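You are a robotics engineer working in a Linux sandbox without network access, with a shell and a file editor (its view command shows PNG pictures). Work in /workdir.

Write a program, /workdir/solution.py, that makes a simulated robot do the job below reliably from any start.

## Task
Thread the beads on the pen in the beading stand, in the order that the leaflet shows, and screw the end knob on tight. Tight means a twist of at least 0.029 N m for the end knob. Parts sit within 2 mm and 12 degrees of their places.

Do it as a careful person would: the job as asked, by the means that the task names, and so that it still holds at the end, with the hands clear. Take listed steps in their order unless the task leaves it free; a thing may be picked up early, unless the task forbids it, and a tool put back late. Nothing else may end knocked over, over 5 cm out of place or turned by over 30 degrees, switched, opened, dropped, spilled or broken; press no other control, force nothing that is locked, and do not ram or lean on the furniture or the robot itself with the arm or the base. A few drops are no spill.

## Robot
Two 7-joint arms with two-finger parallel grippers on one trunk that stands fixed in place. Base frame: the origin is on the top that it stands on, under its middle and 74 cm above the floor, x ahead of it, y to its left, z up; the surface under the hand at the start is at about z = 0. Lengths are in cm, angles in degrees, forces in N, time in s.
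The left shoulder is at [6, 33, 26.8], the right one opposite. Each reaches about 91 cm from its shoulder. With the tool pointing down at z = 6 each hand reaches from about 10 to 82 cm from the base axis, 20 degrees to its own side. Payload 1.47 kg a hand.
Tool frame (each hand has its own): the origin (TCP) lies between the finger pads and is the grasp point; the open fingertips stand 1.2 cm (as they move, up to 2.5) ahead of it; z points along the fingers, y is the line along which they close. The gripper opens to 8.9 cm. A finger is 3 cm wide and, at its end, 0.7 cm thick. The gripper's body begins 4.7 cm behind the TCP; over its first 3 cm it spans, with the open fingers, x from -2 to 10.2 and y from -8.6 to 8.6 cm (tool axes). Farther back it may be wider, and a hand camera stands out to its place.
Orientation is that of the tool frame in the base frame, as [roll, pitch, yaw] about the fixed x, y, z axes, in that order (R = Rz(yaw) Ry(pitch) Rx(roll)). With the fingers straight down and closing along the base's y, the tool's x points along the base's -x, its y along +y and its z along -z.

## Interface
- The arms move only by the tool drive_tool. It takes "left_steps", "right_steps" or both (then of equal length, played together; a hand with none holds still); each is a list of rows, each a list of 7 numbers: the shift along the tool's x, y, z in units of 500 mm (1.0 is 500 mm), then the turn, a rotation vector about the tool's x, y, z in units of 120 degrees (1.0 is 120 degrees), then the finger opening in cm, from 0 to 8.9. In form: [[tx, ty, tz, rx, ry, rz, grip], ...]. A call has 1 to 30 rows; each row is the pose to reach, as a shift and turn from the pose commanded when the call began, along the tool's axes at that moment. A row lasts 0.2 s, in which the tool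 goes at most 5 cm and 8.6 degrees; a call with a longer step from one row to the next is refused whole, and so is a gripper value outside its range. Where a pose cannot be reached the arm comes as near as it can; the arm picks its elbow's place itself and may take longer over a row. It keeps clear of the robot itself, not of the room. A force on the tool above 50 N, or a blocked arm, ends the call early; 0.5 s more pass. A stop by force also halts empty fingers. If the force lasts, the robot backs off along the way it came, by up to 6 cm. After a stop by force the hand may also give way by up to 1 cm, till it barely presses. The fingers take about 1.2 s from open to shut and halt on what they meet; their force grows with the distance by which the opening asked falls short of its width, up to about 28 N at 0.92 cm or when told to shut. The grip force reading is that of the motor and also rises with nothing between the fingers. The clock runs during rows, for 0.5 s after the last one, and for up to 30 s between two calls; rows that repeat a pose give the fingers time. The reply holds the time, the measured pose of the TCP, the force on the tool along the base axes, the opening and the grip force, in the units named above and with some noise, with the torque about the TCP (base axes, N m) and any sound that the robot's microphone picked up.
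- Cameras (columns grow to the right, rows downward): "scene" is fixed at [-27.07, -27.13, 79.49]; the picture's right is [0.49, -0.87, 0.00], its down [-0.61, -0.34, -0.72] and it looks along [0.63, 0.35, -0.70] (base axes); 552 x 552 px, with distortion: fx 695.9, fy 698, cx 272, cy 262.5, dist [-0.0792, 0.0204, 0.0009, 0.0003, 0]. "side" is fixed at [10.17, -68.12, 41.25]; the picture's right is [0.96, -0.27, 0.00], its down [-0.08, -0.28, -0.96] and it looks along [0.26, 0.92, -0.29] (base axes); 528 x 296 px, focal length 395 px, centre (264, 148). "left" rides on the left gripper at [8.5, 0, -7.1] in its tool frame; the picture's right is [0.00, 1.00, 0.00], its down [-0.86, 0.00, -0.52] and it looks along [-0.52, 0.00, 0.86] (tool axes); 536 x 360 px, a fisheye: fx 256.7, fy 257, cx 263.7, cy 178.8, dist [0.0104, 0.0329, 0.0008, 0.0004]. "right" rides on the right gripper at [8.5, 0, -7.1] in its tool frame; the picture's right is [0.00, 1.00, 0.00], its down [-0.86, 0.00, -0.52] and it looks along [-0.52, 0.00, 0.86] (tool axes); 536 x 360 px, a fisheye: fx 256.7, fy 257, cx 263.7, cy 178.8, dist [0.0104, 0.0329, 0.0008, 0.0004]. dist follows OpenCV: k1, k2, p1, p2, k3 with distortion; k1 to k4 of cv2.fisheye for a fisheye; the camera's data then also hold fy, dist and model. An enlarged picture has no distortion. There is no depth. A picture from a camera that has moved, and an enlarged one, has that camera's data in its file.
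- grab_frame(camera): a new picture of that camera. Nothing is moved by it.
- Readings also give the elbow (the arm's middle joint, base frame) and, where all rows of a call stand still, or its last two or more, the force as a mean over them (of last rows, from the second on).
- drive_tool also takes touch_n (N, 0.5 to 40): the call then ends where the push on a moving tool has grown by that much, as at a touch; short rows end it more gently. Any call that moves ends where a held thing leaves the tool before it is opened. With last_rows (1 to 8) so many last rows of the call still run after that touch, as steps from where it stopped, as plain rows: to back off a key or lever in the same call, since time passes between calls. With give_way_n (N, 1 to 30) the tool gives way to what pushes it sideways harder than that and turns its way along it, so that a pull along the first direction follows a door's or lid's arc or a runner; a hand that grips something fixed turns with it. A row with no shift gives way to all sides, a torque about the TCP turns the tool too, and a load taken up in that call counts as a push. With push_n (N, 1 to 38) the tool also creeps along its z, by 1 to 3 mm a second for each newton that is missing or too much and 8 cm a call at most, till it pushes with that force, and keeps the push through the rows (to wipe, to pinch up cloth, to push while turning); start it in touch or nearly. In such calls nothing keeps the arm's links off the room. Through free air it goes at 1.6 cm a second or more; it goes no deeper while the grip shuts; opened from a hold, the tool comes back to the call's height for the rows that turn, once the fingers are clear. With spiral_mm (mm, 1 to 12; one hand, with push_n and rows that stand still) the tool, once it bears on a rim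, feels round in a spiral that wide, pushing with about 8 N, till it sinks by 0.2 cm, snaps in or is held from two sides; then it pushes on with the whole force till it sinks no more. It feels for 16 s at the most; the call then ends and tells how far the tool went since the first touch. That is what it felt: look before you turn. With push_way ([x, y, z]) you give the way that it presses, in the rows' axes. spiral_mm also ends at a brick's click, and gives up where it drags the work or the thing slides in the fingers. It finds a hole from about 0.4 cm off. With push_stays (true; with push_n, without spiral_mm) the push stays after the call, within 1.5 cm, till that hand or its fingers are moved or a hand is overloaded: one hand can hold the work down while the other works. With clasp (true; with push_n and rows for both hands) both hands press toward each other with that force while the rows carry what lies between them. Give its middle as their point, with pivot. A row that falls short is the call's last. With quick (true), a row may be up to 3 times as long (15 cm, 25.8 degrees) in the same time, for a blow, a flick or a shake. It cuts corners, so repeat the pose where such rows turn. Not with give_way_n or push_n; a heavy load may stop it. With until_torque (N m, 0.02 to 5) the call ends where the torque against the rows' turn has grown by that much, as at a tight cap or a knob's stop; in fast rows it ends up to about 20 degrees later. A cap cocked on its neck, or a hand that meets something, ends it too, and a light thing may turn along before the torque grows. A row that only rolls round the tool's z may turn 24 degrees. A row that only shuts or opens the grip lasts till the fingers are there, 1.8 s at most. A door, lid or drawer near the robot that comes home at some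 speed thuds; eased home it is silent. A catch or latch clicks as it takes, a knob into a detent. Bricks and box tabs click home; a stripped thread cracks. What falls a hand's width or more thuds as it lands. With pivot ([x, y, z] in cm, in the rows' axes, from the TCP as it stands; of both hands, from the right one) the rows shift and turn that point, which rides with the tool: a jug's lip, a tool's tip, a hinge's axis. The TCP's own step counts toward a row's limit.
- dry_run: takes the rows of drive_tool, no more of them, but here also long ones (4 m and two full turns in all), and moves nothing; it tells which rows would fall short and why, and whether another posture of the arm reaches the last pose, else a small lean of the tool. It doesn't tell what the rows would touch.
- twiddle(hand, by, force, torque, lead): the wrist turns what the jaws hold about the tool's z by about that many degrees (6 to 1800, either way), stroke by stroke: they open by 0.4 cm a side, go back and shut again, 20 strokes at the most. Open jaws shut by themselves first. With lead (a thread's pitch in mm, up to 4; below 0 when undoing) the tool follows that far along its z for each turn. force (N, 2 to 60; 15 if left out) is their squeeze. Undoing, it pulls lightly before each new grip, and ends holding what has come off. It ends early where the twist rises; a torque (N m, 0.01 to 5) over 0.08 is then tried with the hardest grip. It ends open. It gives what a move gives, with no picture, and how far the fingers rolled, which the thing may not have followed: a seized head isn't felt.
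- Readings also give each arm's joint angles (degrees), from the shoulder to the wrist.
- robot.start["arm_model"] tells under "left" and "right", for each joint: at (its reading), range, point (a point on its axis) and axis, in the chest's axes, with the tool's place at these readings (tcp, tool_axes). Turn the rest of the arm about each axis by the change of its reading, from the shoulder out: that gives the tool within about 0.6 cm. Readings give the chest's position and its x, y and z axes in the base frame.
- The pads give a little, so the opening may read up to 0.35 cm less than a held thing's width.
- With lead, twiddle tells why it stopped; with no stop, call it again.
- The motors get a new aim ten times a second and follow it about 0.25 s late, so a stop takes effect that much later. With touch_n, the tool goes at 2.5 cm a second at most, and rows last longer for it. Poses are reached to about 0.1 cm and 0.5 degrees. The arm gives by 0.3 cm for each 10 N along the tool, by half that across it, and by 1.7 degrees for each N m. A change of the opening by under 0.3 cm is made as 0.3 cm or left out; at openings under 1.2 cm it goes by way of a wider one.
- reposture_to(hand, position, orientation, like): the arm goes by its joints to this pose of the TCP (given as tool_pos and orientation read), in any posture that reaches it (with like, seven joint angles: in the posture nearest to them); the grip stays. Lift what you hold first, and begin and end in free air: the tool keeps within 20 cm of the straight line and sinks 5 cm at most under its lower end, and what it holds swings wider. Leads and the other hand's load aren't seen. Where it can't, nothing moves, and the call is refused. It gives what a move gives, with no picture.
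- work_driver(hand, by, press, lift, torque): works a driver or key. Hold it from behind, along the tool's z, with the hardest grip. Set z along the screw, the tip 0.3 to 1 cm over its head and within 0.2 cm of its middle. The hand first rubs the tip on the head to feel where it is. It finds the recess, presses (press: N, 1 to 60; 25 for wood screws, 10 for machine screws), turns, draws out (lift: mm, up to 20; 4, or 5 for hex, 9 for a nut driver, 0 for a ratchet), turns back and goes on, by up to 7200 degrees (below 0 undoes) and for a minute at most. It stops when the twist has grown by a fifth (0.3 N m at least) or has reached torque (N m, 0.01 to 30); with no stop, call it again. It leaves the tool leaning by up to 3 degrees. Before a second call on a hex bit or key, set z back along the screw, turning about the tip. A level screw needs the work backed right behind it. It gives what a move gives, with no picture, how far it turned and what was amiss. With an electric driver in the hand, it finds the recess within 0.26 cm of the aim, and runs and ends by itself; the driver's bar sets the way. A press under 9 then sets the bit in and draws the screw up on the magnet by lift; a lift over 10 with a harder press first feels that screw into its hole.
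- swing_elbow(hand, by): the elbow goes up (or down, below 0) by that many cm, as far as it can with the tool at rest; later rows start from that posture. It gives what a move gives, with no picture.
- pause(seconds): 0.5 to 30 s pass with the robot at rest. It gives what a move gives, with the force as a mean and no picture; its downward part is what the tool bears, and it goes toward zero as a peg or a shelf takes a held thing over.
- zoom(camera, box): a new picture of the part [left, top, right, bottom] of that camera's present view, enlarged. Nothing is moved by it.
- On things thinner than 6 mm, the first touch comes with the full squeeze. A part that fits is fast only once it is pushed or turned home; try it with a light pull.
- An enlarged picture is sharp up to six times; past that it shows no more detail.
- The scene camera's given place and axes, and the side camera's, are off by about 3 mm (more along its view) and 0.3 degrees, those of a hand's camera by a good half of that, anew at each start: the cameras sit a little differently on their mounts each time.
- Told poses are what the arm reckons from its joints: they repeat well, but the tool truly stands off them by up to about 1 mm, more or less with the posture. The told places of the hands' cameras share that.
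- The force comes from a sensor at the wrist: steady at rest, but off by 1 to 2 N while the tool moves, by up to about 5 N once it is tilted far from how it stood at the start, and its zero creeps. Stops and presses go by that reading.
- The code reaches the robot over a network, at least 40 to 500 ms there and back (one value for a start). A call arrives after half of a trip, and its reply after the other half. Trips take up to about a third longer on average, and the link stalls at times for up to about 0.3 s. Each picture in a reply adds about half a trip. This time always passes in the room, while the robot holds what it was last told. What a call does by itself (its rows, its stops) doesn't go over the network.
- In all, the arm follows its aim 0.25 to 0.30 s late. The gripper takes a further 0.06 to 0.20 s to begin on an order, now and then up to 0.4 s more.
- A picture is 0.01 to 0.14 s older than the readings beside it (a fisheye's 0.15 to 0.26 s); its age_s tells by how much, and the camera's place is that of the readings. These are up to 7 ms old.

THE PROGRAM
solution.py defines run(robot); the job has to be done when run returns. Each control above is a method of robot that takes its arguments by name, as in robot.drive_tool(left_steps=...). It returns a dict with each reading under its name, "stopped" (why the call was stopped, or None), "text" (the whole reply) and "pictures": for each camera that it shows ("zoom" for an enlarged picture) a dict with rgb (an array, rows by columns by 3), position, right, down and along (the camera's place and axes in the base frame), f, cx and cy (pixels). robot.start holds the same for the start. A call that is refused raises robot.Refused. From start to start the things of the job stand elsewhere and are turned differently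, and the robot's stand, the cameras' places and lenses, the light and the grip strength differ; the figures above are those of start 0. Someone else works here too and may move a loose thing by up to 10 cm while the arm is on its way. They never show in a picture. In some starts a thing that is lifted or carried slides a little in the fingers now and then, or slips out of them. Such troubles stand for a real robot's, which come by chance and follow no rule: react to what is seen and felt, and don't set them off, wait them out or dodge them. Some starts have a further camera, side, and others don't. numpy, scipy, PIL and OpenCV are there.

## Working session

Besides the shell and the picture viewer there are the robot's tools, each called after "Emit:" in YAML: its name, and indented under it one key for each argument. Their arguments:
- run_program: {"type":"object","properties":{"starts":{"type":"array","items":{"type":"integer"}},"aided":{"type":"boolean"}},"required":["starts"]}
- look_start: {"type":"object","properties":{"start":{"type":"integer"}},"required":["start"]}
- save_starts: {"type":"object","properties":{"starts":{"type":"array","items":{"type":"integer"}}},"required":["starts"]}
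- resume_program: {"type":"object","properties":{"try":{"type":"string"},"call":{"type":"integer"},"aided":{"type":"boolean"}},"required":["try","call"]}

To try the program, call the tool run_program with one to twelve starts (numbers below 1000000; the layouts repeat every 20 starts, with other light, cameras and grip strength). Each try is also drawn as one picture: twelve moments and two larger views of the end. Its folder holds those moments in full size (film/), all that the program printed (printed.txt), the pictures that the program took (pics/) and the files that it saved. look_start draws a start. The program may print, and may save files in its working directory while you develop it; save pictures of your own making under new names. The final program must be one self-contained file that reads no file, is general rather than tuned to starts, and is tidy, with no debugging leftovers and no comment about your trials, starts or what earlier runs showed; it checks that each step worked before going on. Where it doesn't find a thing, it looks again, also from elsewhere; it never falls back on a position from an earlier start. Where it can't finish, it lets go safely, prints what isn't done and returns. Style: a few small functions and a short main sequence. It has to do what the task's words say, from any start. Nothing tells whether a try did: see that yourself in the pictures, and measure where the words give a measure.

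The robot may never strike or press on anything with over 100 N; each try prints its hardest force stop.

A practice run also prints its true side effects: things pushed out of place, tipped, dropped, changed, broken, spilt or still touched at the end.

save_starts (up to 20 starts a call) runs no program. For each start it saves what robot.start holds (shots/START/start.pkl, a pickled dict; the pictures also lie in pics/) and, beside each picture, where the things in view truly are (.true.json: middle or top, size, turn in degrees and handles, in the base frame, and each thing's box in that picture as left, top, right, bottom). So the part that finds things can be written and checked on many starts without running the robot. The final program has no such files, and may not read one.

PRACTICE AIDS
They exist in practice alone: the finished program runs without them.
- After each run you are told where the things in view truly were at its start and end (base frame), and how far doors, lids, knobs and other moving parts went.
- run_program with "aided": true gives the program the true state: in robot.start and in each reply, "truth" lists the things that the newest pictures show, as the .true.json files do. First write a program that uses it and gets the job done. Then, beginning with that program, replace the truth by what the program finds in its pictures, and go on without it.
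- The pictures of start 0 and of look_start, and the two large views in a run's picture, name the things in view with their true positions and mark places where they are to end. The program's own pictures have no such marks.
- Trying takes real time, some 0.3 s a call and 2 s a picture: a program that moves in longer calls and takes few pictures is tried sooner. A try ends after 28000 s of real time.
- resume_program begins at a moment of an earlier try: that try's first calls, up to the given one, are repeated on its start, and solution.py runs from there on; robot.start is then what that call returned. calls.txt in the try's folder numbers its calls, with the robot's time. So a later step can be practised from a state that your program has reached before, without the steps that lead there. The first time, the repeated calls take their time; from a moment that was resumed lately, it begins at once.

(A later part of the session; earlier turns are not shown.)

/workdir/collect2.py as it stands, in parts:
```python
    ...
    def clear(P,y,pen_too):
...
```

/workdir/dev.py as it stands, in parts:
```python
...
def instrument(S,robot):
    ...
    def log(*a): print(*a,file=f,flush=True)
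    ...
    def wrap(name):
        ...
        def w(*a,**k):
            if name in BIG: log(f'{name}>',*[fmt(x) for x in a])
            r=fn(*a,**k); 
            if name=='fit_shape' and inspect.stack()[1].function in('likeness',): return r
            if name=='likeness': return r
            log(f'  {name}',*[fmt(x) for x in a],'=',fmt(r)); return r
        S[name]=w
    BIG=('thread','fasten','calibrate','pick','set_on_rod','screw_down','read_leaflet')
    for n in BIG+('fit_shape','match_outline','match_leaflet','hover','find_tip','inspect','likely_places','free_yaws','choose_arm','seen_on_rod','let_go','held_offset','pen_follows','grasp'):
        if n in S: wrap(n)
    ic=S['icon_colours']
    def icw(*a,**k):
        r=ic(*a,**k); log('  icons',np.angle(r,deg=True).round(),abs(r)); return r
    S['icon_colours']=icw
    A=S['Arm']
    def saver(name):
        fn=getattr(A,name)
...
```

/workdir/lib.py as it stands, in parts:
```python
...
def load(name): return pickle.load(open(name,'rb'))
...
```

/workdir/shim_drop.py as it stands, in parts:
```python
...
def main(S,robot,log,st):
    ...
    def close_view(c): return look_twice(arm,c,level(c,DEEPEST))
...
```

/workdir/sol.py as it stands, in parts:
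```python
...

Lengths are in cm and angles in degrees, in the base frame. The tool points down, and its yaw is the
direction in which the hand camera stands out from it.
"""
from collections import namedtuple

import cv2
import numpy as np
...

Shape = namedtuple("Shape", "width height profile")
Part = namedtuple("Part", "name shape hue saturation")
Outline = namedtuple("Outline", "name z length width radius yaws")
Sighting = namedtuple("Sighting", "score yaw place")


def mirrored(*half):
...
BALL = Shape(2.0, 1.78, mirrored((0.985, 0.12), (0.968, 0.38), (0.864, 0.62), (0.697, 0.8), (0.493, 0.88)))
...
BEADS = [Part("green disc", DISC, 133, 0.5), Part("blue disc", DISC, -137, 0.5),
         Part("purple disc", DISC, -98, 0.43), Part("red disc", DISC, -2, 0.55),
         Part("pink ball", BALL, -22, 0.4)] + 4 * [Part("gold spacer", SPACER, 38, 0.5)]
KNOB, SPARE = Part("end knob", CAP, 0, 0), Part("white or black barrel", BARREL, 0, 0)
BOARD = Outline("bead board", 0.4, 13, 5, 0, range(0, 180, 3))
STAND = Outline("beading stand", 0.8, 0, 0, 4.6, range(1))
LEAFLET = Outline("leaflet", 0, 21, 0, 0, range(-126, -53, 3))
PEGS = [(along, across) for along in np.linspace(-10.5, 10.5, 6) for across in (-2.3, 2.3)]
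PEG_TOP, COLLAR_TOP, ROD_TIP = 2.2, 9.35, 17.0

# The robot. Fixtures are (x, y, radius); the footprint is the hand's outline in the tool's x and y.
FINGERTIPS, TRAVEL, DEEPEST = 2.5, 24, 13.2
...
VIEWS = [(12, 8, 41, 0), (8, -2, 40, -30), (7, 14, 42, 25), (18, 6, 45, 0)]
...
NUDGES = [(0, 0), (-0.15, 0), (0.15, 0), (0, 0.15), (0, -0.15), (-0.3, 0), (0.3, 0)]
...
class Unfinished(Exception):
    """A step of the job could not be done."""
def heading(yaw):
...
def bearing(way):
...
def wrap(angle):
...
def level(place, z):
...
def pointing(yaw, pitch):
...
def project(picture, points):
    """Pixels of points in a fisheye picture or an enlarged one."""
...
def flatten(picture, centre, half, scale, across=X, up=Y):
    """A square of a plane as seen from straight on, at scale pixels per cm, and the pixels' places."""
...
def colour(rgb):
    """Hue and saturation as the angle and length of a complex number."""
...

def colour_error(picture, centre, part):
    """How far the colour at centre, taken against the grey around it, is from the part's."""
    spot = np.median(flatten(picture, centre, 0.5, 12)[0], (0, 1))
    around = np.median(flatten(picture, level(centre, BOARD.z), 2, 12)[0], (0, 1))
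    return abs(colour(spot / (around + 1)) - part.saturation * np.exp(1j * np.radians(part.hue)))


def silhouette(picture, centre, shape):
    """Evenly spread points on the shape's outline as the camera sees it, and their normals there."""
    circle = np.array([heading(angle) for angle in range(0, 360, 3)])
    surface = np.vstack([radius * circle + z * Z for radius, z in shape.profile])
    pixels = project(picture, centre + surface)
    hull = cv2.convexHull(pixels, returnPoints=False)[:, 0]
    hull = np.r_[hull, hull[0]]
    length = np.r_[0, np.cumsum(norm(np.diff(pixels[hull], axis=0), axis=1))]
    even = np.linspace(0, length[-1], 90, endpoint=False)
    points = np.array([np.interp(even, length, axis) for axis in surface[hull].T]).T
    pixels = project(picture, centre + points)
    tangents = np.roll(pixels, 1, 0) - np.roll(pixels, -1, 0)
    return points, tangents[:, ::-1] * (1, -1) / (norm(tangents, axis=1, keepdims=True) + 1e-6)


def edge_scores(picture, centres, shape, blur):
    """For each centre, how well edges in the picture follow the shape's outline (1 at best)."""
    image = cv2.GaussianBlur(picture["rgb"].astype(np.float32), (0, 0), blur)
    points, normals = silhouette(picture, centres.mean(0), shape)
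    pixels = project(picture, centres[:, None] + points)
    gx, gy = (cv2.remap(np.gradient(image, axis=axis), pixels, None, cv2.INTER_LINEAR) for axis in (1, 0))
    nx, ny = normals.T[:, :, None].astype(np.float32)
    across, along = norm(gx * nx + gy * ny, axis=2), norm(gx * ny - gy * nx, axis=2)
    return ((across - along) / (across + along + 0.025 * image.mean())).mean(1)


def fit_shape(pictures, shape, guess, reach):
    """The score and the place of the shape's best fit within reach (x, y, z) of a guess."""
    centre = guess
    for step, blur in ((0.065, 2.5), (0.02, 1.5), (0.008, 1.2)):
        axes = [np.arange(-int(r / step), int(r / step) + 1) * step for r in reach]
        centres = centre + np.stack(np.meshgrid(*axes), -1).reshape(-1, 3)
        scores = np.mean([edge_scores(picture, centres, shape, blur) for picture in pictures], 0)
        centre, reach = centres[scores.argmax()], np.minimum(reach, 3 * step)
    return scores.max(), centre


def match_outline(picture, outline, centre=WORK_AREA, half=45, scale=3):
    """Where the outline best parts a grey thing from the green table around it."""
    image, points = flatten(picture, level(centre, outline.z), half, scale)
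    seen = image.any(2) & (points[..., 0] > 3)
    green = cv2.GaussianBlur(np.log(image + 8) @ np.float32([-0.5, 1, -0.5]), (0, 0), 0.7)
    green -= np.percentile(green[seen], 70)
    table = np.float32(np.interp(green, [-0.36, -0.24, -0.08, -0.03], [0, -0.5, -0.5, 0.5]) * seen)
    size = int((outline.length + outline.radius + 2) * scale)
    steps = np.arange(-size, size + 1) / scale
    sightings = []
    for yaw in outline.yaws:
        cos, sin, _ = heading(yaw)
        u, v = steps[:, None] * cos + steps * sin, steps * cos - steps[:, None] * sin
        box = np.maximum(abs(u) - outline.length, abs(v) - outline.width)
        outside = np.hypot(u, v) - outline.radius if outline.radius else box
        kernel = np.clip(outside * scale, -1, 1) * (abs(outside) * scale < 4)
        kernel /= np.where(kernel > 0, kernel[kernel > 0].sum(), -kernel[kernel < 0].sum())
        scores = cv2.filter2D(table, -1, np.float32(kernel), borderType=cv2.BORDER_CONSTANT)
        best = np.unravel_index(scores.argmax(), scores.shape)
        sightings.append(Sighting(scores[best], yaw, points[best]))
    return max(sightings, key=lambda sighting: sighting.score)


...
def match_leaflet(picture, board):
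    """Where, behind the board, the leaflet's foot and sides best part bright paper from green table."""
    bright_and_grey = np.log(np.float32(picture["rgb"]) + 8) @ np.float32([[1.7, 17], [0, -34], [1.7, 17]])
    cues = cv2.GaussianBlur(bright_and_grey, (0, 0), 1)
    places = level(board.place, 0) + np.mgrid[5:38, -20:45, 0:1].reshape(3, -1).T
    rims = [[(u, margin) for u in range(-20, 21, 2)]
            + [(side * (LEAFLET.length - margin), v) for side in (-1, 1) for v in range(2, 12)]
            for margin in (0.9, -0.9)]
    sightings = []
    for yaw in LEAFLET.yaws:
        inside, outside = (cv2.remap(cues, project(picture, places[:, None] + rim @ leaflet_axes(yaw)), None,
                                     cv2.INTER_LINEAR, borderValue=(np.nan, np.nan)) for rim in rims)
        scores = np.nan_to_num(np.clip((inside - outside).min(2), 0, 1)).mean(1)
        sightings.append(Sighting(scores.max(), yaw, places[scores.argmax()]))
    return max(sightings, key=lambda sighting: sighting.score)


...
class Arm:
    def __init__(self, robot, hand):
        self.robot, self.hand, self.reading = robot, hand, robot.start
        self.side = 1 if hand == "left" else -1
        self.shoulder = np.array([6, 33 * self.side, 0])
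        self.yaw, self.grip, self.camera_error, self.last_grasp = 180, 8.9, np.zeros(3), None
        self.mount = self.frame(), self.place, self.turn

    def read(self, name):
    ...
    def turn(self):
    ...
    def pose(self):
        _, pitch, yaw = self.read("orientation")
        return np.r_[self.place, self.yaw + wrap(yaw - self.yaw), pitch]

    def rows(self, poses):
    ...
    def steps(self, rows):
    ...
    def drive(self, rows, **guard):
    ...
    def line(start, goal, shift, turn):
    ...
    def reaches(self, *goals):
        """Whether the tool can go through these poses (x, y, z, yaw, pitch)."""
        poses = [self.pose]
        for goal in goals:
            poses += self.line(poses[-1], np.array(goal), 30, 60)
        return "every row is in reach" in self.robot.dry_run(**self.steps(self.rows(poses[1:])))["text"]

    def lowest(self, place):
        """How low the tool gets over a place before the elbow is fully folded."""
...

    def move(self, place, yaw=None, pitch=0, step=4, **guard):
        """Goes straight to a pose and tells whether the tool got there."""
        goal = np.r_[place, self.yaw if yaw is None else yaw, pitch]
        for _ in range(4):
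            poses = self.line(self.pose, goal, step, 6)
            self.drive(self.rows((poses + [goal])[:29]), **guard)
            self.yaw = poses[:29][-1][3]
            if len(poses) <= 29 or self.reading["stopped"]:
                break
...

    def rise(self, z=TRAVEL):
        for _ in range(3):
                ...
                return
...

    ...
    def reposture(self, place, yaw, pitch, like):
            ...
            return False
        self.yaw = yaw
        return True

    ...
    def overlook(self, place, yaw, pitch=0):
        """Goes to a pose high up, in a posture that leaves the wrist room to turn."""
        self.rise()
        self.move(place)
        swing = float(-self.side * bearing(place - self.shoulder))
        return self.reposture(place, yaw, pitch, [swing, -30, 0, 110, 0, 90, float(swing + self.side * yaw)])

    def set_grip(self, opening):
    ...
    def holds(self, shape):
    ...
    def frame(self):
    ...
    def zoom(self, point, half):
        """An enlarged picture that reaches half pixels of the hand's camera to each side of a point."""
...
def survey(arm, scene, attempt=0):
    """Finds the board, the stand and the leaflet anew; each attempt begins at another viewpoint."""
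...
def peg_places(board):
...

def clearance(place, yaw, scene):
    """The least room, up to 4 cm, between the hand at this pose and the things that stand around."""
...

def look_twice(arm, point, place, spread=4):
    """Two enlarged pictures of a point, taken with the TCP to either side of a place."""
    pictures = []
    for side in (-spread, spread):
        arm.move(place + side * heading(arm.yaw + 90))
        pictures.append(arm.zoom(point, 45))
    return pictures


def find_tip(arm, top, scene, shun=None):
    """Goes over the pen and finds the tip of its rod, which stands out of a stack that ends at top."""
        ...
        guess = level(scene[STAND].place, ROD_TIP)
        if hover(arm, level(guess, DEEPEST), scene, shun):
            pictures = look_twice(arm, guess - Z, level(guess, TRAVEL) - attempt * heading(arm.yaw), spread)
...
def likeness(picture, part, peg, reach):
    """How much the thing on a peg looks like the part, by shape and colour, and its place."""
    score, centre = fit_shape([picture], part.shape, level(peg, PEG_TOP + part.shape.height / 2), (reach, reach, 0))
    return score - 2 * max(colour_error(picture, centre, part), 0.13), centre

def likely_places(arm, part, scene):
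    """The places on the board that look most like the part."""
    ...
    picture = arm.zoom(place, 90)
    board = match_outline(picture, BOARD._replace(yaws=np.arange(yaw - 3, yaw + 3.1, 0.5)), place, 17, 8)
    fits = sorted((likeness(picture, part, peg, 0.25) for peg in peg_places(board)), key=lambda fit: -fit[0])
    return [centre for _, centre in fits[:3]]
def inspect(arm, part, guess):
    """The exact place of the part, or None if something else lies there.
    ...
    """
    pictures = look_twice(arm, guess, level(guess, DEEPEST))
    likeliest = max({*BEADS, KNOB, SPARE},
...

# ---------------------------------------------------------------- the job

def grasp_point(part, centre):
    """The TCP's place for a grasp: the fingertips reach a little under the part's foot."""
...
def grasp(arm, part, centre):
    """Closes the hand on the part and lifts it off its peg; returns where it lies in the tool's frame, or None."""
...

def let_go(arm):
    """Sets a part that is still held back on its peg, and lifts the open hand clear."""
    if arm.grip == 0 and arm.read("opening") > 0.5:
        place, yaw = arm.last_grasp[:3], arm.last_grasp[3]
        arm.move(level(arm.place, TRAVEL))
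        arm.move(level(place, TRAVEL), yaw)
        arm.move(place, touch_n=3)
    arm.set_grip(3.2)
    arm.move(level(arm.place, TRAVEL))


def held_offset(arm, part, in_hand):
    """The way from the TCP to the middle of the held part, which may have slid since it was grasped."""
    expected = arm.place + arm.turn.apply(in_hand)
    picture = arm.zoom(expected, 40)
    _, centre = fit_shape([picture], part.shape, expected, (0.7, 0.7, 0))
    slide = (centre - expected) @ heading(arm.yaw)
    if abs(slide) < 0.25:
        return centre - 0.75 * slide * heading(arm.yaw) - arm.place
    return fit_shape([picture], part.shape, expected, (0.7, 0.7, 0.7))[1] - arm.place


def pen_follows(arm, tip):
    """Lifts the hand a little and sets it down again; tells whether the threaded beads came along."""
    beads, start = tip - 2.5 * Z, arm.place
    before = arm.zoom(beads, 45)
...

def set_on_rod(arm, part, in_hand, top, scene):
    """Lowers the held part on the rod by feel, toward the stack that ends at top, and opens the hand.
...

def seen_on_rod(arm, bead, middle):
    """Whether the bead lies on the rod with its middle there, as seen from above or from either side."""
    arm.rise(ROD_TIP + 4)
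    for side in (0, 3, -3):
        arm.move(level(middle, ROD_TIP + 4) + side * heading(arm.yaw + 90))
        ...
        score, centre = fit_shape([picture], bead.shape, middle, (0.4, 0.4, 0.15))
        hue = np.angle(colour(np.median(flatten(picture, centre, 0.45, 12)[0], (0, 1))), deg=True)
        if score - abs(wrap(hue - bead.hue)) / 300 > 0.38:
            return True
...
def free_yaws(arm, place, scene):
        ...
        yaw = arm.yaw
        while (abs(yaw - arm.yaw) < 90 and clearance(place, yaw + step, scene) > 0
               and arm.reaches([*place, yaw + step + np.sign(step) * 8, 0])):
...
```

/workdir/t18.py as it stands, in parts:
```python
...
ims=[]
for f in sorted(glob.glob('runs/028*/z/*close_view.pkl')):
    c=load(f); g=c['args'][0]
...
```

View /workdir/v/a.png

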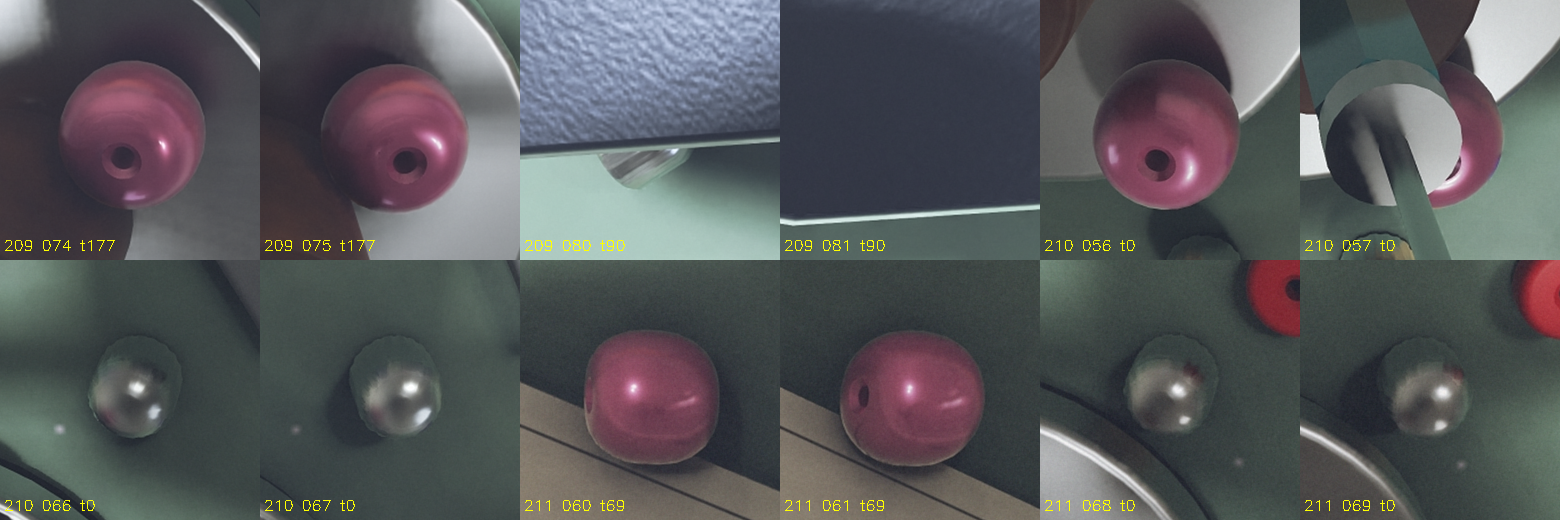

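```bash
cd /workdir && cp sol.py sol_v3.py && python - <<'E'
s=open('sol.py').read()
def rep(a,b):
    global s
    assert s.count(a)==1,(s.count(a),a)
    s=s.replace(a,b)
def between(a,b,new):
    global s
    i=s.index(a); j=s.index(b,i); s=s[:i]+new+s[j:]
rep('''Lengths are in cm and angles in degrees, in the base frame. The tool points down, and its yaw is the
direction in which the hand camera stands out from it.''','''Lengths are in cm and angles in degrees, in the base frame. A pose is (x, y, z, yaw, pitch): the tool points
down at pitch 0, its yaw is the way in which the hand camera stands out, and a pitch leans it to that side.''')
rep('''from collections import namedtuple
''','''from collections import namedtuple
from itertools import product
''')
rep('''Shape = namedtuple("Shape", "width height profile")''','''Shape = namedtuple("Shape", "width height profile turn", defaults=[Rotation.identity()])''')
rep('''Sighting = namedtuple("Sighting", "score yaw place")
''','''Sighting = namedtuple("Sighting", "score yaw place")
Hold = namedtuple("Hold", "centre pitch")  # the part's middle in the tool's frame; the pitch that sets it upright
''')
rep('''PEG_TOP, COLLAR_TOP, ROD_TIP = 2.2, 9.35, 17.0
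''','''PEG_TOP, COLLAR_TOP, ROD_TIP = 2.2, 9.35, 17.0
LIES = [(0, 0), *product((90, 70), range(0, 360, 10))]  # tilt and bearing of a fallen part's axis
''')
between('# The robot. Fixtures','VIEWS =','''# The robot. Fixtures are (x, y, radius); the hand is taken as balls of HAND_RADIUS about points in the tool's frame.
FINGERTIPS, TRAVEL, DEEPEST = 2.5, 24, 13.2
FIXTURES = [(2, 0, 6.2), (6, 33, 7.2), (6, -33, 7.2)]
HAND = np.array([(0, y, -8) for y in (-5, -2.5, 0, 2.5, 5)] + [(3.5, 0, -8), (7, 0, -8), (0, 0, -18), (0, 0, -28)])
HAND_RADIUS = 3.8
''')
rep("surface = np.vstack([radius * circle + z * Z for radius, z in shape.profile])","surface = shape.turn.apply(np.vstack([radius * circle + z * Z for radius, z in shape.profile]))")
rep('''def colour_error(picture, centre, part):
    """How far the colour at centre, taken against the grey around it, is from the part's."""
    spot = np.median(flatten(picture, centre, 0.5, 12)[0], (0, 1))
    around = np.median(flatten(picture, level(centre, BOARD.z), 2, 12)[0], (0, 1))
    return abs(colour(spot / (around + 1)) - part.saturation * np.exp(1j * np.radians(part.hue)))
''','''def median_rgb(picture, centre, half):
    return np.median(flatten(picture, centre, half, 12)[0], (0, 1))


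def colour_error(picture, centre, part, on_board):
    """How far the colour at centre, taken against the grey of a place on the board, is from the part's."""
    tint = colour(median_rgb(picture, centre, 0.5) / (median_rgb(picture, level(on_board, BOARD.z), 2) + 1))
    return abs(tint - part.saturation * np.exp(1j * np.radians(part.hue)))


def hue_error(picture, centre, bead):
    return abs(wrap(np.angle(colour(median_rgb(picture, centre, 0.45)), deg=True) - bead.hue))
''')
rep('''        hue = np.angle(colour(np.median(flatten(picture, centre, 0.45, 12)[0], (0, 1))), deg=True)
        if score - abs(wrap(hue - bead.hue)) / 300 > 0.38:''','''        if score - hue_error(picture, centre, bead) / 300 > 0.38:''')
rep("colour_error(picture, centre, part), 0.13)","colour_error(picture, centre, part, centre), 0.13)")
rep('''def match_outline(''','''def beyond(outline, yaw, x, y):
    """How far outside an outline, turned to that yaw, points lie that are given from its middle."""
    cos, sin, _ = heading(yaw)
    box = np.maximum(abs(x * cos + y * sin) - outline.length, abs(y * cos - x * sin) - outline.width)
    return np.hypot(x, y) - outline.radius if outline.radius else box


def match_outline(''')
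rep('''        cos, sin, _ = heading(yaw)
        u, v = steps[:, None] * cos + steps * sin, steps * cos - steps[:, None] * sin
        box = np.maximum(abs(u) - outline.length, abs(v) - outline.width)
        outside = np.hypot(u, v) - outline.radius if outline.radius else box
''','''        outside = beyond(outline, yaw, steps[:, None], steps)
''')
rep("self.yaw, self.grip, self.camera_error, self.last_grasp = 180, 8.9, np.zeros(3), None","self.yaw, self.pitch, self.grip = 180, 0, 8.9\n        self.camera_error, self.last_grasp = np.zeros(3), None")
rep('''        _, pitch, yaw = self.read("orientation")
        return np.r_[self.place, self.yaw + wrap(yaw - self.yaw), pitch]''','''        x, y, z = self.turn.apply(np.eye(3))
        return np.r_[self.place, self.yaw + wrap(bearing(y) + 90 - self.yaw), bearing([-z[2], -x[2]])]''')
rep('''        """Whether the tool can go through these poses (x, y, z, yaw, pitch)."""''','''        """Whether the tool can go through these poses."""''')
between('    def move(self','    def rise(','''    def move(self, place, yaw=None, pitch=None, step=4, **guard):
        """Goes straight to a pose and tells whether the tool got there."""
        goal = np.r_[place, self.yaw if yaw is None else yaw, self.pitch if pitch is None else pitch]
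        for _ in range(4):
            poses = self.line(self.pose, goal, step, 6)
            self.drive(self.rows((poses + [goal])[:29]), **guard)
            self.yaw, self.pitch = poses[:29][-1][3:]
            if len(poses) <= 29 or self.reading["stopped"]:
                break
        return norm(self.place - place) < 0.3 and norm((self.pose - goal)[3:]) < 3

''')
rep('''        self.yaw = yaw
        return True''','''        self.yaw, self.pitch = yaw, pitch
        return True''')
rep('''        self.rise()
        self.move(place)
        swing''','''        self.rise()
        self.move(place, pitch=0)
        swing''')
between('def clearance(','def look_twice(','''def leaflet_gap(points, scene):
    """How far in front of the leaflet's face the points lie, on the level."""
    return (scene[LEAFLET].place - points) @ heading(scene[LEAFLET].yaw + 90) + 0.577 * points[:, 2]


def clearance(pose, scene):
    """The least room, up to 4 cm, between the hand at this pose and the things that stand around."""
    points = pose[:3] + pointing(*pose[3:]).apply(HAND)
    posts = FIXTURES + ([(*scene[STAND].place[:2], 1.4)] if pose[2] < DEEPEST else [])
    gaps = [norm(points[:, :2] - (x, y), axis=1) - radius for x, y, radius in posts]
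    return min(np.min([*gaps, leaflet_gap(points, scene) - 2.2]) - HAND_RADIUS, 4)


def go_over(arm, pose):
    """Goes over a pose, provided that the hand can go straight down to it and up again."""
    low = max(pose[2], arm.lowest(pose[:3]))
    return (arm.reaches(*[[*level(pose, z), *pose[3:]] for z in (TRAVEL, low, low + 2, low + 5, TRAVEL)])
            and arm.move(level(pose, TRAVEL), *pose[3:]))


def hover(arm, place, scene, pitch=0, shun=None):
    """Goes over a place at the yaw that leaves the hand the most room there."""
    outward, most = bearing(place - arm.shoulder), 105 if abs(pitch) < 30 else 180
    poses = [np.r_[place, outward + turn, pitch] for turn in range(-most, most + 1, 15)
             if shun is None or abs(outward + turn - shun) > 70]
    poses.sort(key=lambda pose: abs(pose[3] - outward) / 100 - clearance(pose, scene))
    return any(clearance(pose, scene) > -1 and go_over(arm, pose) for pose in poses)


''')
rep('''def look_twice(arm, point, place, spread=4):
    """Two enlarged pictures of a point, taken with the TCP to either side of a place."""
''','''def look_twice(arm, point, place, spread):
    """Two enlarged pictures of a point, taken with the TCP to either side of a place, where it ends."""
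''')
rep('''        pictures.append(arm.zoom(point, 45))
    return pictures''','''        pictures.append(arm.zoom(point, 45))
    arm.move(place)
    return pictures''')
rep("if hover(arm, level(guess, DEEPEST), scene, shun):","if hover(arm, level(guess, DEEPEST), scene, shun=shun):")
rep("look_twice(arm, guess, level(guess, DEEPEST))","look_twice(arm, guess, level(guess, DEEPEST), 4)")
rep('''    board = match_outline(picture, BOARD._replace(yaws=np.arange(yaw - 3, yaw + 3.1, 0.5)), place, 17, 8)
    fits = sorted((likeness(picture, part, peg, 0.25) for peg in peg_places(board)), key=lambda fit: -fit[0])''','''    scene[BOARD] = match_outline(picture, BOARD._replace(yaws=np.arange(yaw - 3, yaw + 3.1, 0.5)), place, 17, 8)
    fits = sorted((likeness(picture, part, peg, 0.25) for peg in peg_places(scene[BOARD])), key=lambda fit: -fit[0])''')
rep('''# ---------------------------------------------------------------- the job
''','''def stray_places(arm, part, scene):
    """The small spots around the board and the stand that look most like the part."""
    middle = level(scene[BOARD].place + scene[STAND].place, 1.2 + part.shape.height) / 2
    picture = arm.zoom(middle, 130)
    image, points = flatten(picture, middle, 32, 8)
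    contrast = norm(np.log(image + 8) - np.log(cv2.medianBlur(np.uint8(image), 31) + 8.0), axis=2)
    blobs = cv2.GaussianBlur(contrast, (0, 0), 3) - cv2.GaussianBlur(contrast, (0, 0), 8)
    spots = points[(blobs == cv2.dilate(blobs, np.ones((9, 9)))) & (blobs > 0.06)]
    ranks = []
    for spot in spots[(leaflet_gap(spots, scene) > 2) & (spots[:, 0] > 6)]:
        score, centre = fit_shape([picture], part.shape, spot, (0.3, 0.3, 0))
        ranks.append((score - 2 * max(colour_error(picture, centre, part, scene[BOARD].place), 0.13), centre))
    return [centre for _, centre in sorted(ranks, key=lambda rank: -rank[0])[:4]]


def inspect_stray(arm, part, guess):
    """The exact place of a fallen part and the tilt and bearing of its axis, or None if it is not there."""
    pictures, centre = look_twice(arm, guess, level(guess, ROD_TIP + 3.5), 6), guess
    for lies, reach in ((LIES[:37:6], 1), (LIES, 0.3)):
        shapes = [part.shape._replace(turn=Rotation.from_euler("yz", lie, degrees=True)) for lie in lies]
        fits = [fit_shape(pictures, shape, centre, 3 * [reach]) for shape in shapes]
        (score, centre), lie = max(zip(fits, lies), key=lambda fit: fit[0][0])
    wrong_colour = part is not KNOB and min(hue_error(picture, centre, part) for picture in pictures) > 20
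    return None if score < 0.25 or wrong_colour or centre[2] > part.shape.width / 2 + 1.7 else (centre, *lie)


# ---------------------------------------------------------------- the job
''')
between('def grasp_point(','def let_go(','''def peg_grasps(arm, part, scene):
    """Goes over each peg that bears such a part; yields its middle, its tilt and the TCP's place for a grasp."""
    height = PEG_TOP + FINGERTIPS - (0.2 if part is KNOB else 0.7)
    for guess in likely_places(arm, part, scene):
        if hover(arm, level(guess, height), scene) and (centre := inspect(arm, part, guess)) is not None:
            arm.move(level(centre, DEEPEST))
            yield centre, 0, level(centre, height)
        arm.rise()


def finger_room(pose, part, scene):
    """The least room, up to 0.5 cm, between the open fingertips at this pose and the board or the stand."""
    side = part.shape.width / 2 + 0.8
    tips = pose[:3] + pointing(*pose[3:]).apply(list(product(np.linspace(-1.5, 1.5, 7), (-side, side), [FINGERTIPS])))
    gaps = [norm((tips - place)[:, :2], axis=1) - radius
            for place, radius in [(scene[STAND].place, 1.8), *product(peg_places(scene[BOARD]), [0.6])]]
    gaps += [beyond(outline, scene[outline].yaw, *(tips - scene[outline].place).T[:2])
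             for outline in (BOARD, STAND) if tips[:, 2].min() < 0.7]
    return min(np.min(gaps) - 0.4, 0.5)


def stray_poses(arm, part, centre, tilt, towards):
    """Poses for a grasp of a fallen part, each with the tilt of the part's axis toward the hand's yaw."""
    outward = bearing(centre - arm.shoulder)
    foot = centre[2] - (part.shape.width if tilt else part.shape.height) / 2
    if tilt:
        ways = [(outward + wrap(towards + turn - outward), sign * tilt, 0.7 * sign) for turn, sign in ((0, 1), (180, -1))]
    else:
        ways = product(outward + np.arange(-150, 151, 15), [0], (0, 0.9, -0.9))
    for (yaw, lean, shift), pitch in product(ways, (0, 12)):
        place = level(centre, foot + FINGERTIPS + 0.1 + pitch / 50) + (shift + pitch / 28) * heading(yaw)
        yield np.r_[place, yaw, pitch], lean, abs(shift) / 3 + pitch / 30 + abs(yaw - outward) / 500


def stray_grasps(arm, part, scene):
    """Like peg_grasps, for a part that has fallen on the table, the board or the stand's foot."""
    for guess in stray_places(arm, part, scene):
        if hover(arm, level(guess, 5), scene, least=-9) and (found := inspect_stray(arm, part, guess)):
            arm.rise()
            ways = sorted(stray_poses(arm, part, *found), key=lambda way: way[2] - 2 * finger_room(way[0], part, scene))
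            for pose, tilt, _ in [way for way in ways if clearance(way[0], scene) > 0][:8]:
                if go_over(arm, pose):
                    yield found[0], tilt, pose[:3]
                    arm.rise()
        arm.rise()


def pick(arm, part, scene):
    """Finds the part, picks it up and returns how it lies in the hand."""
    for attempt, (grasps, play) in product(range(len(VIEWS)), ((peg_grasps, 1.4), (stray_grasps, 0.9))):
        arm.set_grip(part.shape.width + play)
        survey(arm, scene, attempt)
        for centre, tilt, place in grasps(arm, part, scene):
            if arm.move(place + 3 * Z, touch_n=8) and arm.move(place, step=0.5, touch_n=3):
                arm.set_grip(0)
                if arm.holds(part.shape):
                    arm.last_grasp, hold = arm.pose, Hold(arm.turn.inv().apply(centre - arm.place), arm.pitch - tilt)
                    arm.move(arm.place + 2 * Z, step=0.5)
                    arm.rise()
                    return hold
                arm.set_grip(part.shape.width + play)
    raise Unfinished(f"the {part.name} could not be picked up")


''')
rep('''def hover(arm, place, scene, pitch=0, shun=None):''','''def hover(arm, place, scene, pitch=0, shun=None, least=-1):''')
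rep("clearance(pose, scene) > -1 and","clearance(pose, scene) > least and")
between('def let_go(','def pen_follows(','''def let_go(arm):
    """Sets a part that is still held back where it was taken, and lifts the open hand clear."""
    if arm.grip == 0 and arm.read("opening") > 0.5:
        arm.move(level(arm.place, TRAVEL))
        arm.move(level(arm.last_grasp, TRAVEL), *arm.last_grasp[3:])
        arm.move(arm.last_grasp[:3], touch_n=3)
    arm.set_grip(min(arm.read("opening") + 1, 8.9))
    arm.move(level(arm.place, TRAVEL))


def seen_in_hand(arm, part, hold):
    """The middle of the held part in the tool's frame; it may have slid since it was grasped."""
    shape = part.shape._replace(turn=arm.turn * pointing(0, hold.pitch).inv())
    expected = arm.place + arm.turn.apply(hold.centre)
    picture = arm.zoom(expected, 40)
    _, centre = fit_shape([picture], shape, expected, (0.7, 0.7, 0))
    slide = (centre - expected) @ heading(arm.yaw)
    if abs(slide) < 0.25:
        centre -= 0.75 * slide * heading(arm.yaw)
    else:
        _, centre = fit_shape([picture], shape, expected, (0.7, 0.7, 0.7))
    return arm.turn.inv().apply(centre - arm.place)


''')
between('def set_on_rod(','def seen_on_rod(','''def lower_on_rod(arm, part, centre, tip, top):
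    """Lowers the part, whose middle is given in the tool's frame, on the rod's tip; tells whether it went on."""
    contact = tip + part.shape.height / 2 * Z - arm.turn.apply(centre)
    floor = contact[2] if arm.pitch else max(top + FINGERTIPS + 0.1, DEEPEST, arm.lowest(tip))
    arm.move(contact + 0.7 * Z, touch_n=4)
    arm.move(level(contact, min(floor, contact[2] - 0.8)), step=0.3, touch_n=2)
    return arm.holds(part.shape) and (pen_follows(arm, tip) if part is KNOB else arm.place[2] < contact[2] - 0.5)


def set_on_rod(arm, part, hold, top, scene):
    """Sets the held part on the rod, over the stack that ends at top, and leaves the open hand upright.

    Returns the rod's tip, or None if the part did not go on.
    """
    for nudge in NUDGES:
        tip = find_tip(arm, top, scene)
        if not arm.holds(part.shape):
            break
        centre = seen_in_hand(arm, part, hold)
        if hold.pitch and not hover(arm, tip, scene, hold.pitch):
            break
        went_on = lower_on_rod(arm, part, centre, tip + pointing(arm.yaw, 0).apply([*nudge, 0]), top)
        if went_on:
            arm.set_grip(part.shape.width + 1.2)
        arm.rise()
        if went_on:
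            hover(arm, level(tip, DEEPEST), scene)
            return tip
    let_go(arm)
    return None


''')
rep("clearance(place, yaw + step, scene) > 0","clearance(np.r_[place, yaw + step, 0], scene) > 0")
rep('''    arm.rise(ROD_TIP + 4)
    for side''','''    for side''')
open('sol.py','w').write(s)
d=open('dev.py').read()
d=d.replace("'held_offset','pen_follows','grasp')","'seen_in_hand','pen_follows','stray_places','inspect_stray','go_over','lower_on_rod')")
d=d.replace("in('likeness',)","in('likeness','stray_places','inspect_stray','<listcomp>')")
open('dev.py','w').write(d)
E
python -c "import sol, scipy, sys; print(scipy.__version__, sys.version)"
cat > t19.py <<'E'
from lib import load
import glob,sys,re,time
import sol
from sol import *
np.set_printoptions(suppress=True,precision=2,linewidth=220,sign=' ',floatmode='fixed')
for f in sorted(glob.glob('runs/028*/z/*close_view.pkl'))[::2]:
    g=sorted(glob.glob(f[:f.rindex('/')]+'/*close_view.pkl')); k=g.index(f)
    if k%2 or k+1>=len(g): continue
    cs=[load(f),load(g[k+1])]; G=cs[0]['args'][0]
    t=min(cs[0]['truth'],key=lambda q:norm(q['centre']-G))
    if 'ball' in t['name']: part=BEADS[4]
    elif 'knob' in t['name']: part=KNOB
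    elif 'spacer' in t['name']: part=BEADS[5]
    else: part=min(BEADS[:4],key=lambda b:hue_error(cs[0],G,b))
    sol.look_twice=lambda *a:cs
    t0=time.time(); r=inspect_stray(None,part,level(G+[.3,-.2,0],.6+part.shape.height/2))
    print(f[14:17],f[20:23],part.name,G,t['tilt'],t['yaw'],'->',r and (r[0]-G,r[1:]),round(time.time()-t0),flush=True)
E
timeout 500 python t19.py
```

```text
1.16.1 3.13.15 (main, Aug  5 2026, 12:25:43) [GCC 15.3.0]
205 052 green disc [ 15.80  18.40   0.40] 0 -55.0 -> (array([ 0.12, -0.00,  0.04]), (0, 0)) 21
205 054 gold spacer [ 22.00  20.10   0.30] 0 114.0 -> (array([ 0.10,  0.08,  0.09]), (0, 0)) 20
205 056 blue disc [ 19.10   2.30   1.40] 0 75.0 -> (array([ 0.16,  0.07, -0.01]), (0, 0)) 20
205 058 gold spacer [ 18.00  22.30   0.30] 180 -18.0 -> (array([ 0.01, -0.12, -0.17]), (70, 30)) 21
209 066 green disc [ 17.60   2.40   1.40] 0 76.0 -> (array([-0.04, -0.06,  0.10]), (0, 0)) 22
209 068 gold spacer [ 16.60   9.90   0.30] 180 -59.0 -> (array([-0.04,  0.02,  0.07]), (0, 0)) 21
209 070 blue disc [ 24.20 -10.40   1.40] 180 -142.0 -> (array([ 0.07, -0.06,  0.26]), (0, 0)) 25
209 072 gold spacer [ 24.60   5.90   0.30] 0 -57.0 -> (array([ 0.09, -0.07,  0.41]), (70, 300)) 22
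209 074 pink ball [ 18.70  14.90   2.30] 177 -43.0 -> (array([-0.09,  0.01,  0.00]), (0, 0)) 21
209 076 purple disc [ 19.90   6.00   1.40] 0 54.0 -> (array([ 0.02, -0.12,  0.24]), (0, 0)) 24
209 078 red disc [ 20.20   4.30   1.40] 180 -138.0 -> (array([-0.00, -0.08,  0.19]), (0, 0)) 24
209 080 end knob [ 4.00  6.50  0.60] 90 119.0 -> None 23
210 052 green disc [ 18.50   0.00   1.40] 180 -18.0 -> (array([-0.04, -0.11,  0.11]), (0, 0)) 26
210 054 blue disc [ 27.20   4.20   0.40] 0 101.0 -> (array([-0.04, -0.02, -0.03]), (0, 0)) 22
210 056 pink ball [ 26.70   8.90   2.30] 0 127.0 -> (array([-0.06,  0.00,  0.01]), (0, 0)) 25
210 058 gold spacer [22.90 -3.10  1.30] 0 176.0 -> (array([-0.01, -0.07,  0.01]), (0, 0)) 24
210 060 purple disc [ 21.00  10.00   0.40] 0 1.0 -> (array([-0.07, -0.01, -0.07]), (0, 0)) 25
210 062 gold spacer [26.70 -0.30  0.30] 180 141.0 -> (array([-0.00, -0.05, -0.02]), (0, 0)) 25
210 064 red disc [ 27.90   2.50   0.40] 0 144.0 -> (array([-0.08, -0.07,  0.02]), (0, 0)) 24
210 066 end knob [ 24.00   6.70   0.70] 0 141.0 -> (array([-0.06, -0.07,  0.16]), (0, 0)) 24
211 054 green disc [ 36.20   0.10   0.40] 180 -64.0 -> (array([ 0.03, -0.03, -0.03]), (0, 0)) 23
```

```bash
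cd /workdir && python - <<'E'
s=open('sol.py').read()
def rep(a,b):
    global s
    assert s.count(a)==1,(s.count(a),a)
    s=s.replace(a,b)
def between(a,b,new):
    global s
    i=s.index(a); j=s.index(b,i); s=s[:i]+new+s[j:]
between('def edge_scores(','def fit_shape(','''def gradients(picture, blur):
    """The picture's relative change of colour to the right and downward, kept in it for the next use."""
    if blur not in picture:
        image = cv2.GaussianBlur(np.float32(picture["rgb"]), (0, 0), blur)
        picture[blur] = [np.gradient(image, axis=axis) / image.mean() for axis in (1, 0)]
    return picture[blur]


def edge_scores(picture, centres, shape, blur):
    """For each centre, how well edges in the picture follow the shape's outline (1 at best)."""
    points, normals = silhouette(picture, centres.mean(0), shape)
    pixels = project(picture, centres[:, None] + points)
    gx, gy = (cv2.remap(gradient, pixels, None, cv2.INTER_LINEAR) for gradient in gradients(picture, blur))
    nx, ny = normals.T[:, :, None].astype(np.float32)
    across, along = norm(gx * nx + gy * ny, axis=2), norm(gx * ny - gy * nx, axis=2)
    return ((across - along) / (across + along + 0.025)).mean(1)


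''')
rep('''LIES = [(0, 0), *product((90, 70), range(0, 360, 10))]  # tilt and bearing of a fallen part's axis
''','')
between('def inspect_stray(','# ---------------------------------------------------------------- the job','''def ground(place, scene):
    """The height of what is under a place: the board, the stand's foot or the table."""
    return max(top * (beyond(outline, scene[outline].yaw, *(place - scene[outline].place)[:2]) < 0.25)
               for outline, top in ((BOARD, BOARD_TOP), (STAND, STAND_TOP)))


def fit_lie(pictures, shape, guess, floor, reach):
    """The score, the middle, and the tilt and bearing of the axis of the shape's best fit as it rests on a floor."""
    fits = []
    for tilt, towards in [(0, 0), *product((70, 90) if shape is BALL else (90,), range(0, 360, 10))]:
        middle = level(guess, floor + (shape.width if tilt else shape.height) / 2)
        turned = shape._replace(turn=Rotation.from_euler("yz", [tilt, towards], degrees=True))
        score, centre = fit_shape(pictures, turned, middle, (reach, reach, 0.2))
        fits.append((score - tilt / 3000, level(centre, middle[2]), tilt, towards))
    return max(fits, key=lambda fit: fit[0])


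def inspect_stray(arm, part, guess, scene):
    """The exact middle of a fallen part and the tilt and bearing of its axis, or None if it is not there."""
    pictures = look_twice(arm, guess, level(guess, ROD_TIP + 3.5), 6)
    _, rough = fit_shape(pictures, part.shape, guess, (1, 1, 1))
    score, centre, tilt, towards = fit_lie(pictures, part.shape, rough, ground(rough, scene), 0.4)
    if score > 0.25 and (part is KNOB or min(hue_error(picture, centre, part) for picture in pictures) < 20):
        return centre, tilt, towards
    return None


''')
rep("PEG_TOP, COLLAR_TOP, ROD_TIP = 2.2, 9.35, 17.0","BOARD_TOP, PEG_TOP, STAND_TOP, COLLAR_TOP, ROD_TIP = 1.0, 2.2, 1.4, 9.35, 17.0")
rep("inspect_stray(arm, part, guess))","inspect_stray(arm, part, guess, scene))")
open('sol.py','w').write(s)
d=open('dev.py').read()
d=d.replace("'stray_places','inspect_stray','<listcomp>')","'stray_places','fit_lie')").replace("'lower_on_rod')","'lower_on_rod','fit_lie')")
open('dev.py','w').write(d)
E
cat > t19.py <<'E'
from lib import load
import glob,sys,re,time
import sol
from sol import *
np.set_printoptions(suppress=True,precision=2,linewidth=220,sign=' ',floatmode='fixed')
def scene_of(T):
    b=[q for q in T if q['name']=='bead board'][0]; s=[q for q in T if q['name']=='beading stand'][0]; l=[q for q in T if 'leaflet' in q['name']][0]
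    return {BOARD:Sighting(1,b['yaw'],level(b['centre'],.4)),STAND:Sighting(1,0,level(s['centre'],.8)),LEAFLET:Sighting(1,l['yaw'],level(l['centre'],0)-9.65*heading(l['yaw']+90))}
if __name__=='__main__':
  for d in sorted(glob.glob('runs/028*')):
    g=sorted(glob.glob(d+'/z/*close_view.pkl')); T=sum([load(f)['truth'] for f in sorted(glob.glob(d+'/z/*main.pkl'))],[]); scene=scene_of(T)
    for k in range(0,len(g)-1,2):
        f=g[k]; cs=[load(f),load(g[k+1])]; G=cs[0]['args'][0]
        t=min(cs[0]['truth'],key=lambda q:norm(q['centre']-G))
        if 'ball' in t['name']: part=BEADS[4]
        elif 'knob' in t['name']: part=KNOB
        elif 'spacer' in t['name']: part=BEADS[5]
        else: part=min(BEADS[:4],key=lambda b:hue_error(cs[0],G,b))
        t0=time.time(); _,rough=fit_shape(cs,part.shape,level(G+[.3,-.2,0],.6+part.shape.height/2),(1,1,1)); r=fit_lie(cs,part.shape,rough,ground(rough,scene),.4)
        print(f[14:17],f[20:23],part.name.ljust(12),G,t['tilt'],t['yaw'],'-> rough',rough-G,f'{r[0]:.2f}',r[1]-G,r[2:],'hue',[round(hue_error(c,r[1],part)) for c in cs],round(time.time()-t0),flush=True)
E
timeout 570 python t19.py
```

```text
205 052 green disc   [ 15.80  18.40   0.40] 0 -55.0 -> rough [ 0.12 -0.00  0.04] 0.51 [ 0.12 -0.00 -0.03] (0, 0) hue [2, 1] 8
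205 054 gold spacer  [ 22.00  20.10   0.30] 0 114.0 -> rough [ 0.10  0.07  0.08] 0.50 [ 0.10  0.08 -0.05] (0, 0) hue [4, 7] 7
205 056 blue disc    [ 19.10   2.30   1.40] 0 75.0 -> rough [ 0.16  0.07 -0.00] 0.48 [ 0.16  0.07 -0.02] (0, 0) hue [1, 4] 7
205 058 gold spacer  [ 18.00  22.30   0.30] 180 -18.0 -> rough [ 0.05 -0.09 -0.16] 0.43 [ 0.05 -0.09 -0.05] (0, 0) hue [8, 0] 9
209 066 green disc   [ 17.60   2.40   1.40] 0 76.0 -> rough [-0.04 -0.06  0.10] 0.49 [-0.04 -0.06 -0.02] (0, 0) hue [6, 4] 8
209 068 gold spacer  [ 16.60   9.90   0.30] 180 -59.0 -> rough [-0.04  0.02  0.06] 0.49 [-0.04  0.02 -0.05] (0, 0) hue [13, 10] 7
209 070 blue disc    [ 24.20 -10.40   1.40] 180 -142.0 -> rough [ 0.07 -0.06  0.26] 0.64 [ 0.07 -0.06 -0.02] (0, 0) hue [4, 3] 7
209 072 gold spacer  [ 24.60   5.90   0.30] 0 -57.0 -> rough [ 0.03 -0.07  0.18] 0.53 [ 0.03 -0.08 -0.05] (0, 0) hue [15, 6] 7
209 074 pink ball    [ 18.70  14.90   2.30] 177 -43.0 -> rough [-0.09  0.01  0.00] 0.54 [-0.09  0.01 -0.01] (0, 0) hue [5, 4] 15
209 076 purple disc  [ 19.90   6.00   1.40] 0 54.0 -> rough [ 0.02 -0.12  0.24] 0.47 [ 0.02 -0.11 -0.02] (0, 0) hue [6, 5] 8
209 078 red disc     [ 20.20   4.30   1.40] 180 -138.0 -> rough [-0.00 -0.08  0.19] 0.59 [-0.00 -0.08 -0.02] (0, 0) hue [5, 5] 9
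209 080 end knob     [ 4.00  6.50  0.60] 90 119.0 -> rough [ 0.97 -0.92  1.12] 0.10 [ 0.54 -0.43  0.04] (90, 180) hue [137, 133] 9
210 052 green disc   [ 18.50   0.00   1.40] 180 -18.0 -> rough [-0.04 -0.11  0.11] 0.54 [-0.04 -0.11 -0.02] (0, 0) hue [3, 4] 9
210 054 blue disc    [ 27.20   4.20   0.40] 0 101.0 -> rough [-0.04 -0.02 -0.03] 0.56 [-0.04 -0.02 -0.03] (0, 0) hue [3, 3] 9
210 056 pink ball    [ 26.70   8.90   2.30] 0 127.0 -> rough [-0.06  0.00  0.01] 0.53 [-0.06  0.00 -0.01] (0, 0) hue [1, 172] 17
210 058 gold spacer  [22.90 -3.10  1.30] 0 176.0 -> rough [-0.01 -0.07  0.01] 0.55 [-0.01 -0.07 -0.05] (0, 0) hue [7, 8] 10
210 060 purple disc  [ 21.00  10.00   0.40] 0 1.0 -> rough [-0.07 -0.01 -0.07] 0.55 [-0.07 -0.01 -0.03] (0, 0) hue [6, 4] 10
210 062 gold spacer  [26.70 -0.30  0.30] 180 141.0 -> rough [-0.00 -0.05 -0.02] 0.51 [-0.00 -0.05 -0.05] (0, 0) hue [12, 8] 10
210 064 red disc     [ 27.90   2.50   0.40] 0 144.0 -> rough [-0.08 -0.07  0.02] 0.66 [-0.08 -0.07 -0.03] (0, 0) hue [4, 4] 10
210 066 end knob     [ 24.00   6.70   0.70] 0 141.0 -> rough [-0.06 -0.07  0.16] 0.41 [-0.06 -0.07  0.00] (0, 0) hue [173, 150] 8
211 054 green disc   [ 36.20   0.10   0.40] 180 -64.0 -> rough [ 0.03 -0.03 -0.03] 0.51 [ 0.04 -0.04 -0.03] (0, 0) hue [1, 1] 8
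211 056 gold spacer  [ 21.40   6.40   1.30] 0 10.0 -> rough [-0.00 -0.00 -0.08] 0.58 [-0.00 -0.00 -0.05] (0, 0) hue [11, 9] 8
211 058 blue disc    [ 24.50   2.40   1.40] 0 40.0 -> rough [ 0.04 -0.03 -0.06] 0.64 [ 0.04 -0.03 -0.02] (0, 0) hue [4, 4] 8
211 060 pink ball    [ 43.70  11.90   1.00] 69 -132.0 -> rough [ 0.13  0.12 -0.13] 0.62 [ 0.06  0.06  0.00] (70, 300) hue [2, 4] 16
211 062 purple disc  [ 25.70 -13.60   1.40] 0 51.0 -> rough [ 0.12 -0.00 -0.16] 0.51 [ 0.12 -0.00 -0.02] (0, 0) hue [3, 2] 8
211 064 gold spacer  [22.90 -1.10  1.30] 0 8.0 -> rough [ 0.02 -0.09  0.02] 0.57 [ 0.02 -0.09 -0.05] (0, 0) hue [9, 8] 8
211 066 red disc     [ 25.90   9.50   0.40] 0 36.0 -> rough [-0.03  0.05 -0.11] 0.63 [-0.03  0.05 -0.03] (0, 0) hue [4, 4] 9
211 068 end knob     [ 26.80  11.80   0.70] 0 91.0 -> rough [-0.04  0.12 -0.29] 0.38 [-0.04  0.13  0.00] (0, 0) hue [60, 55] 9
```

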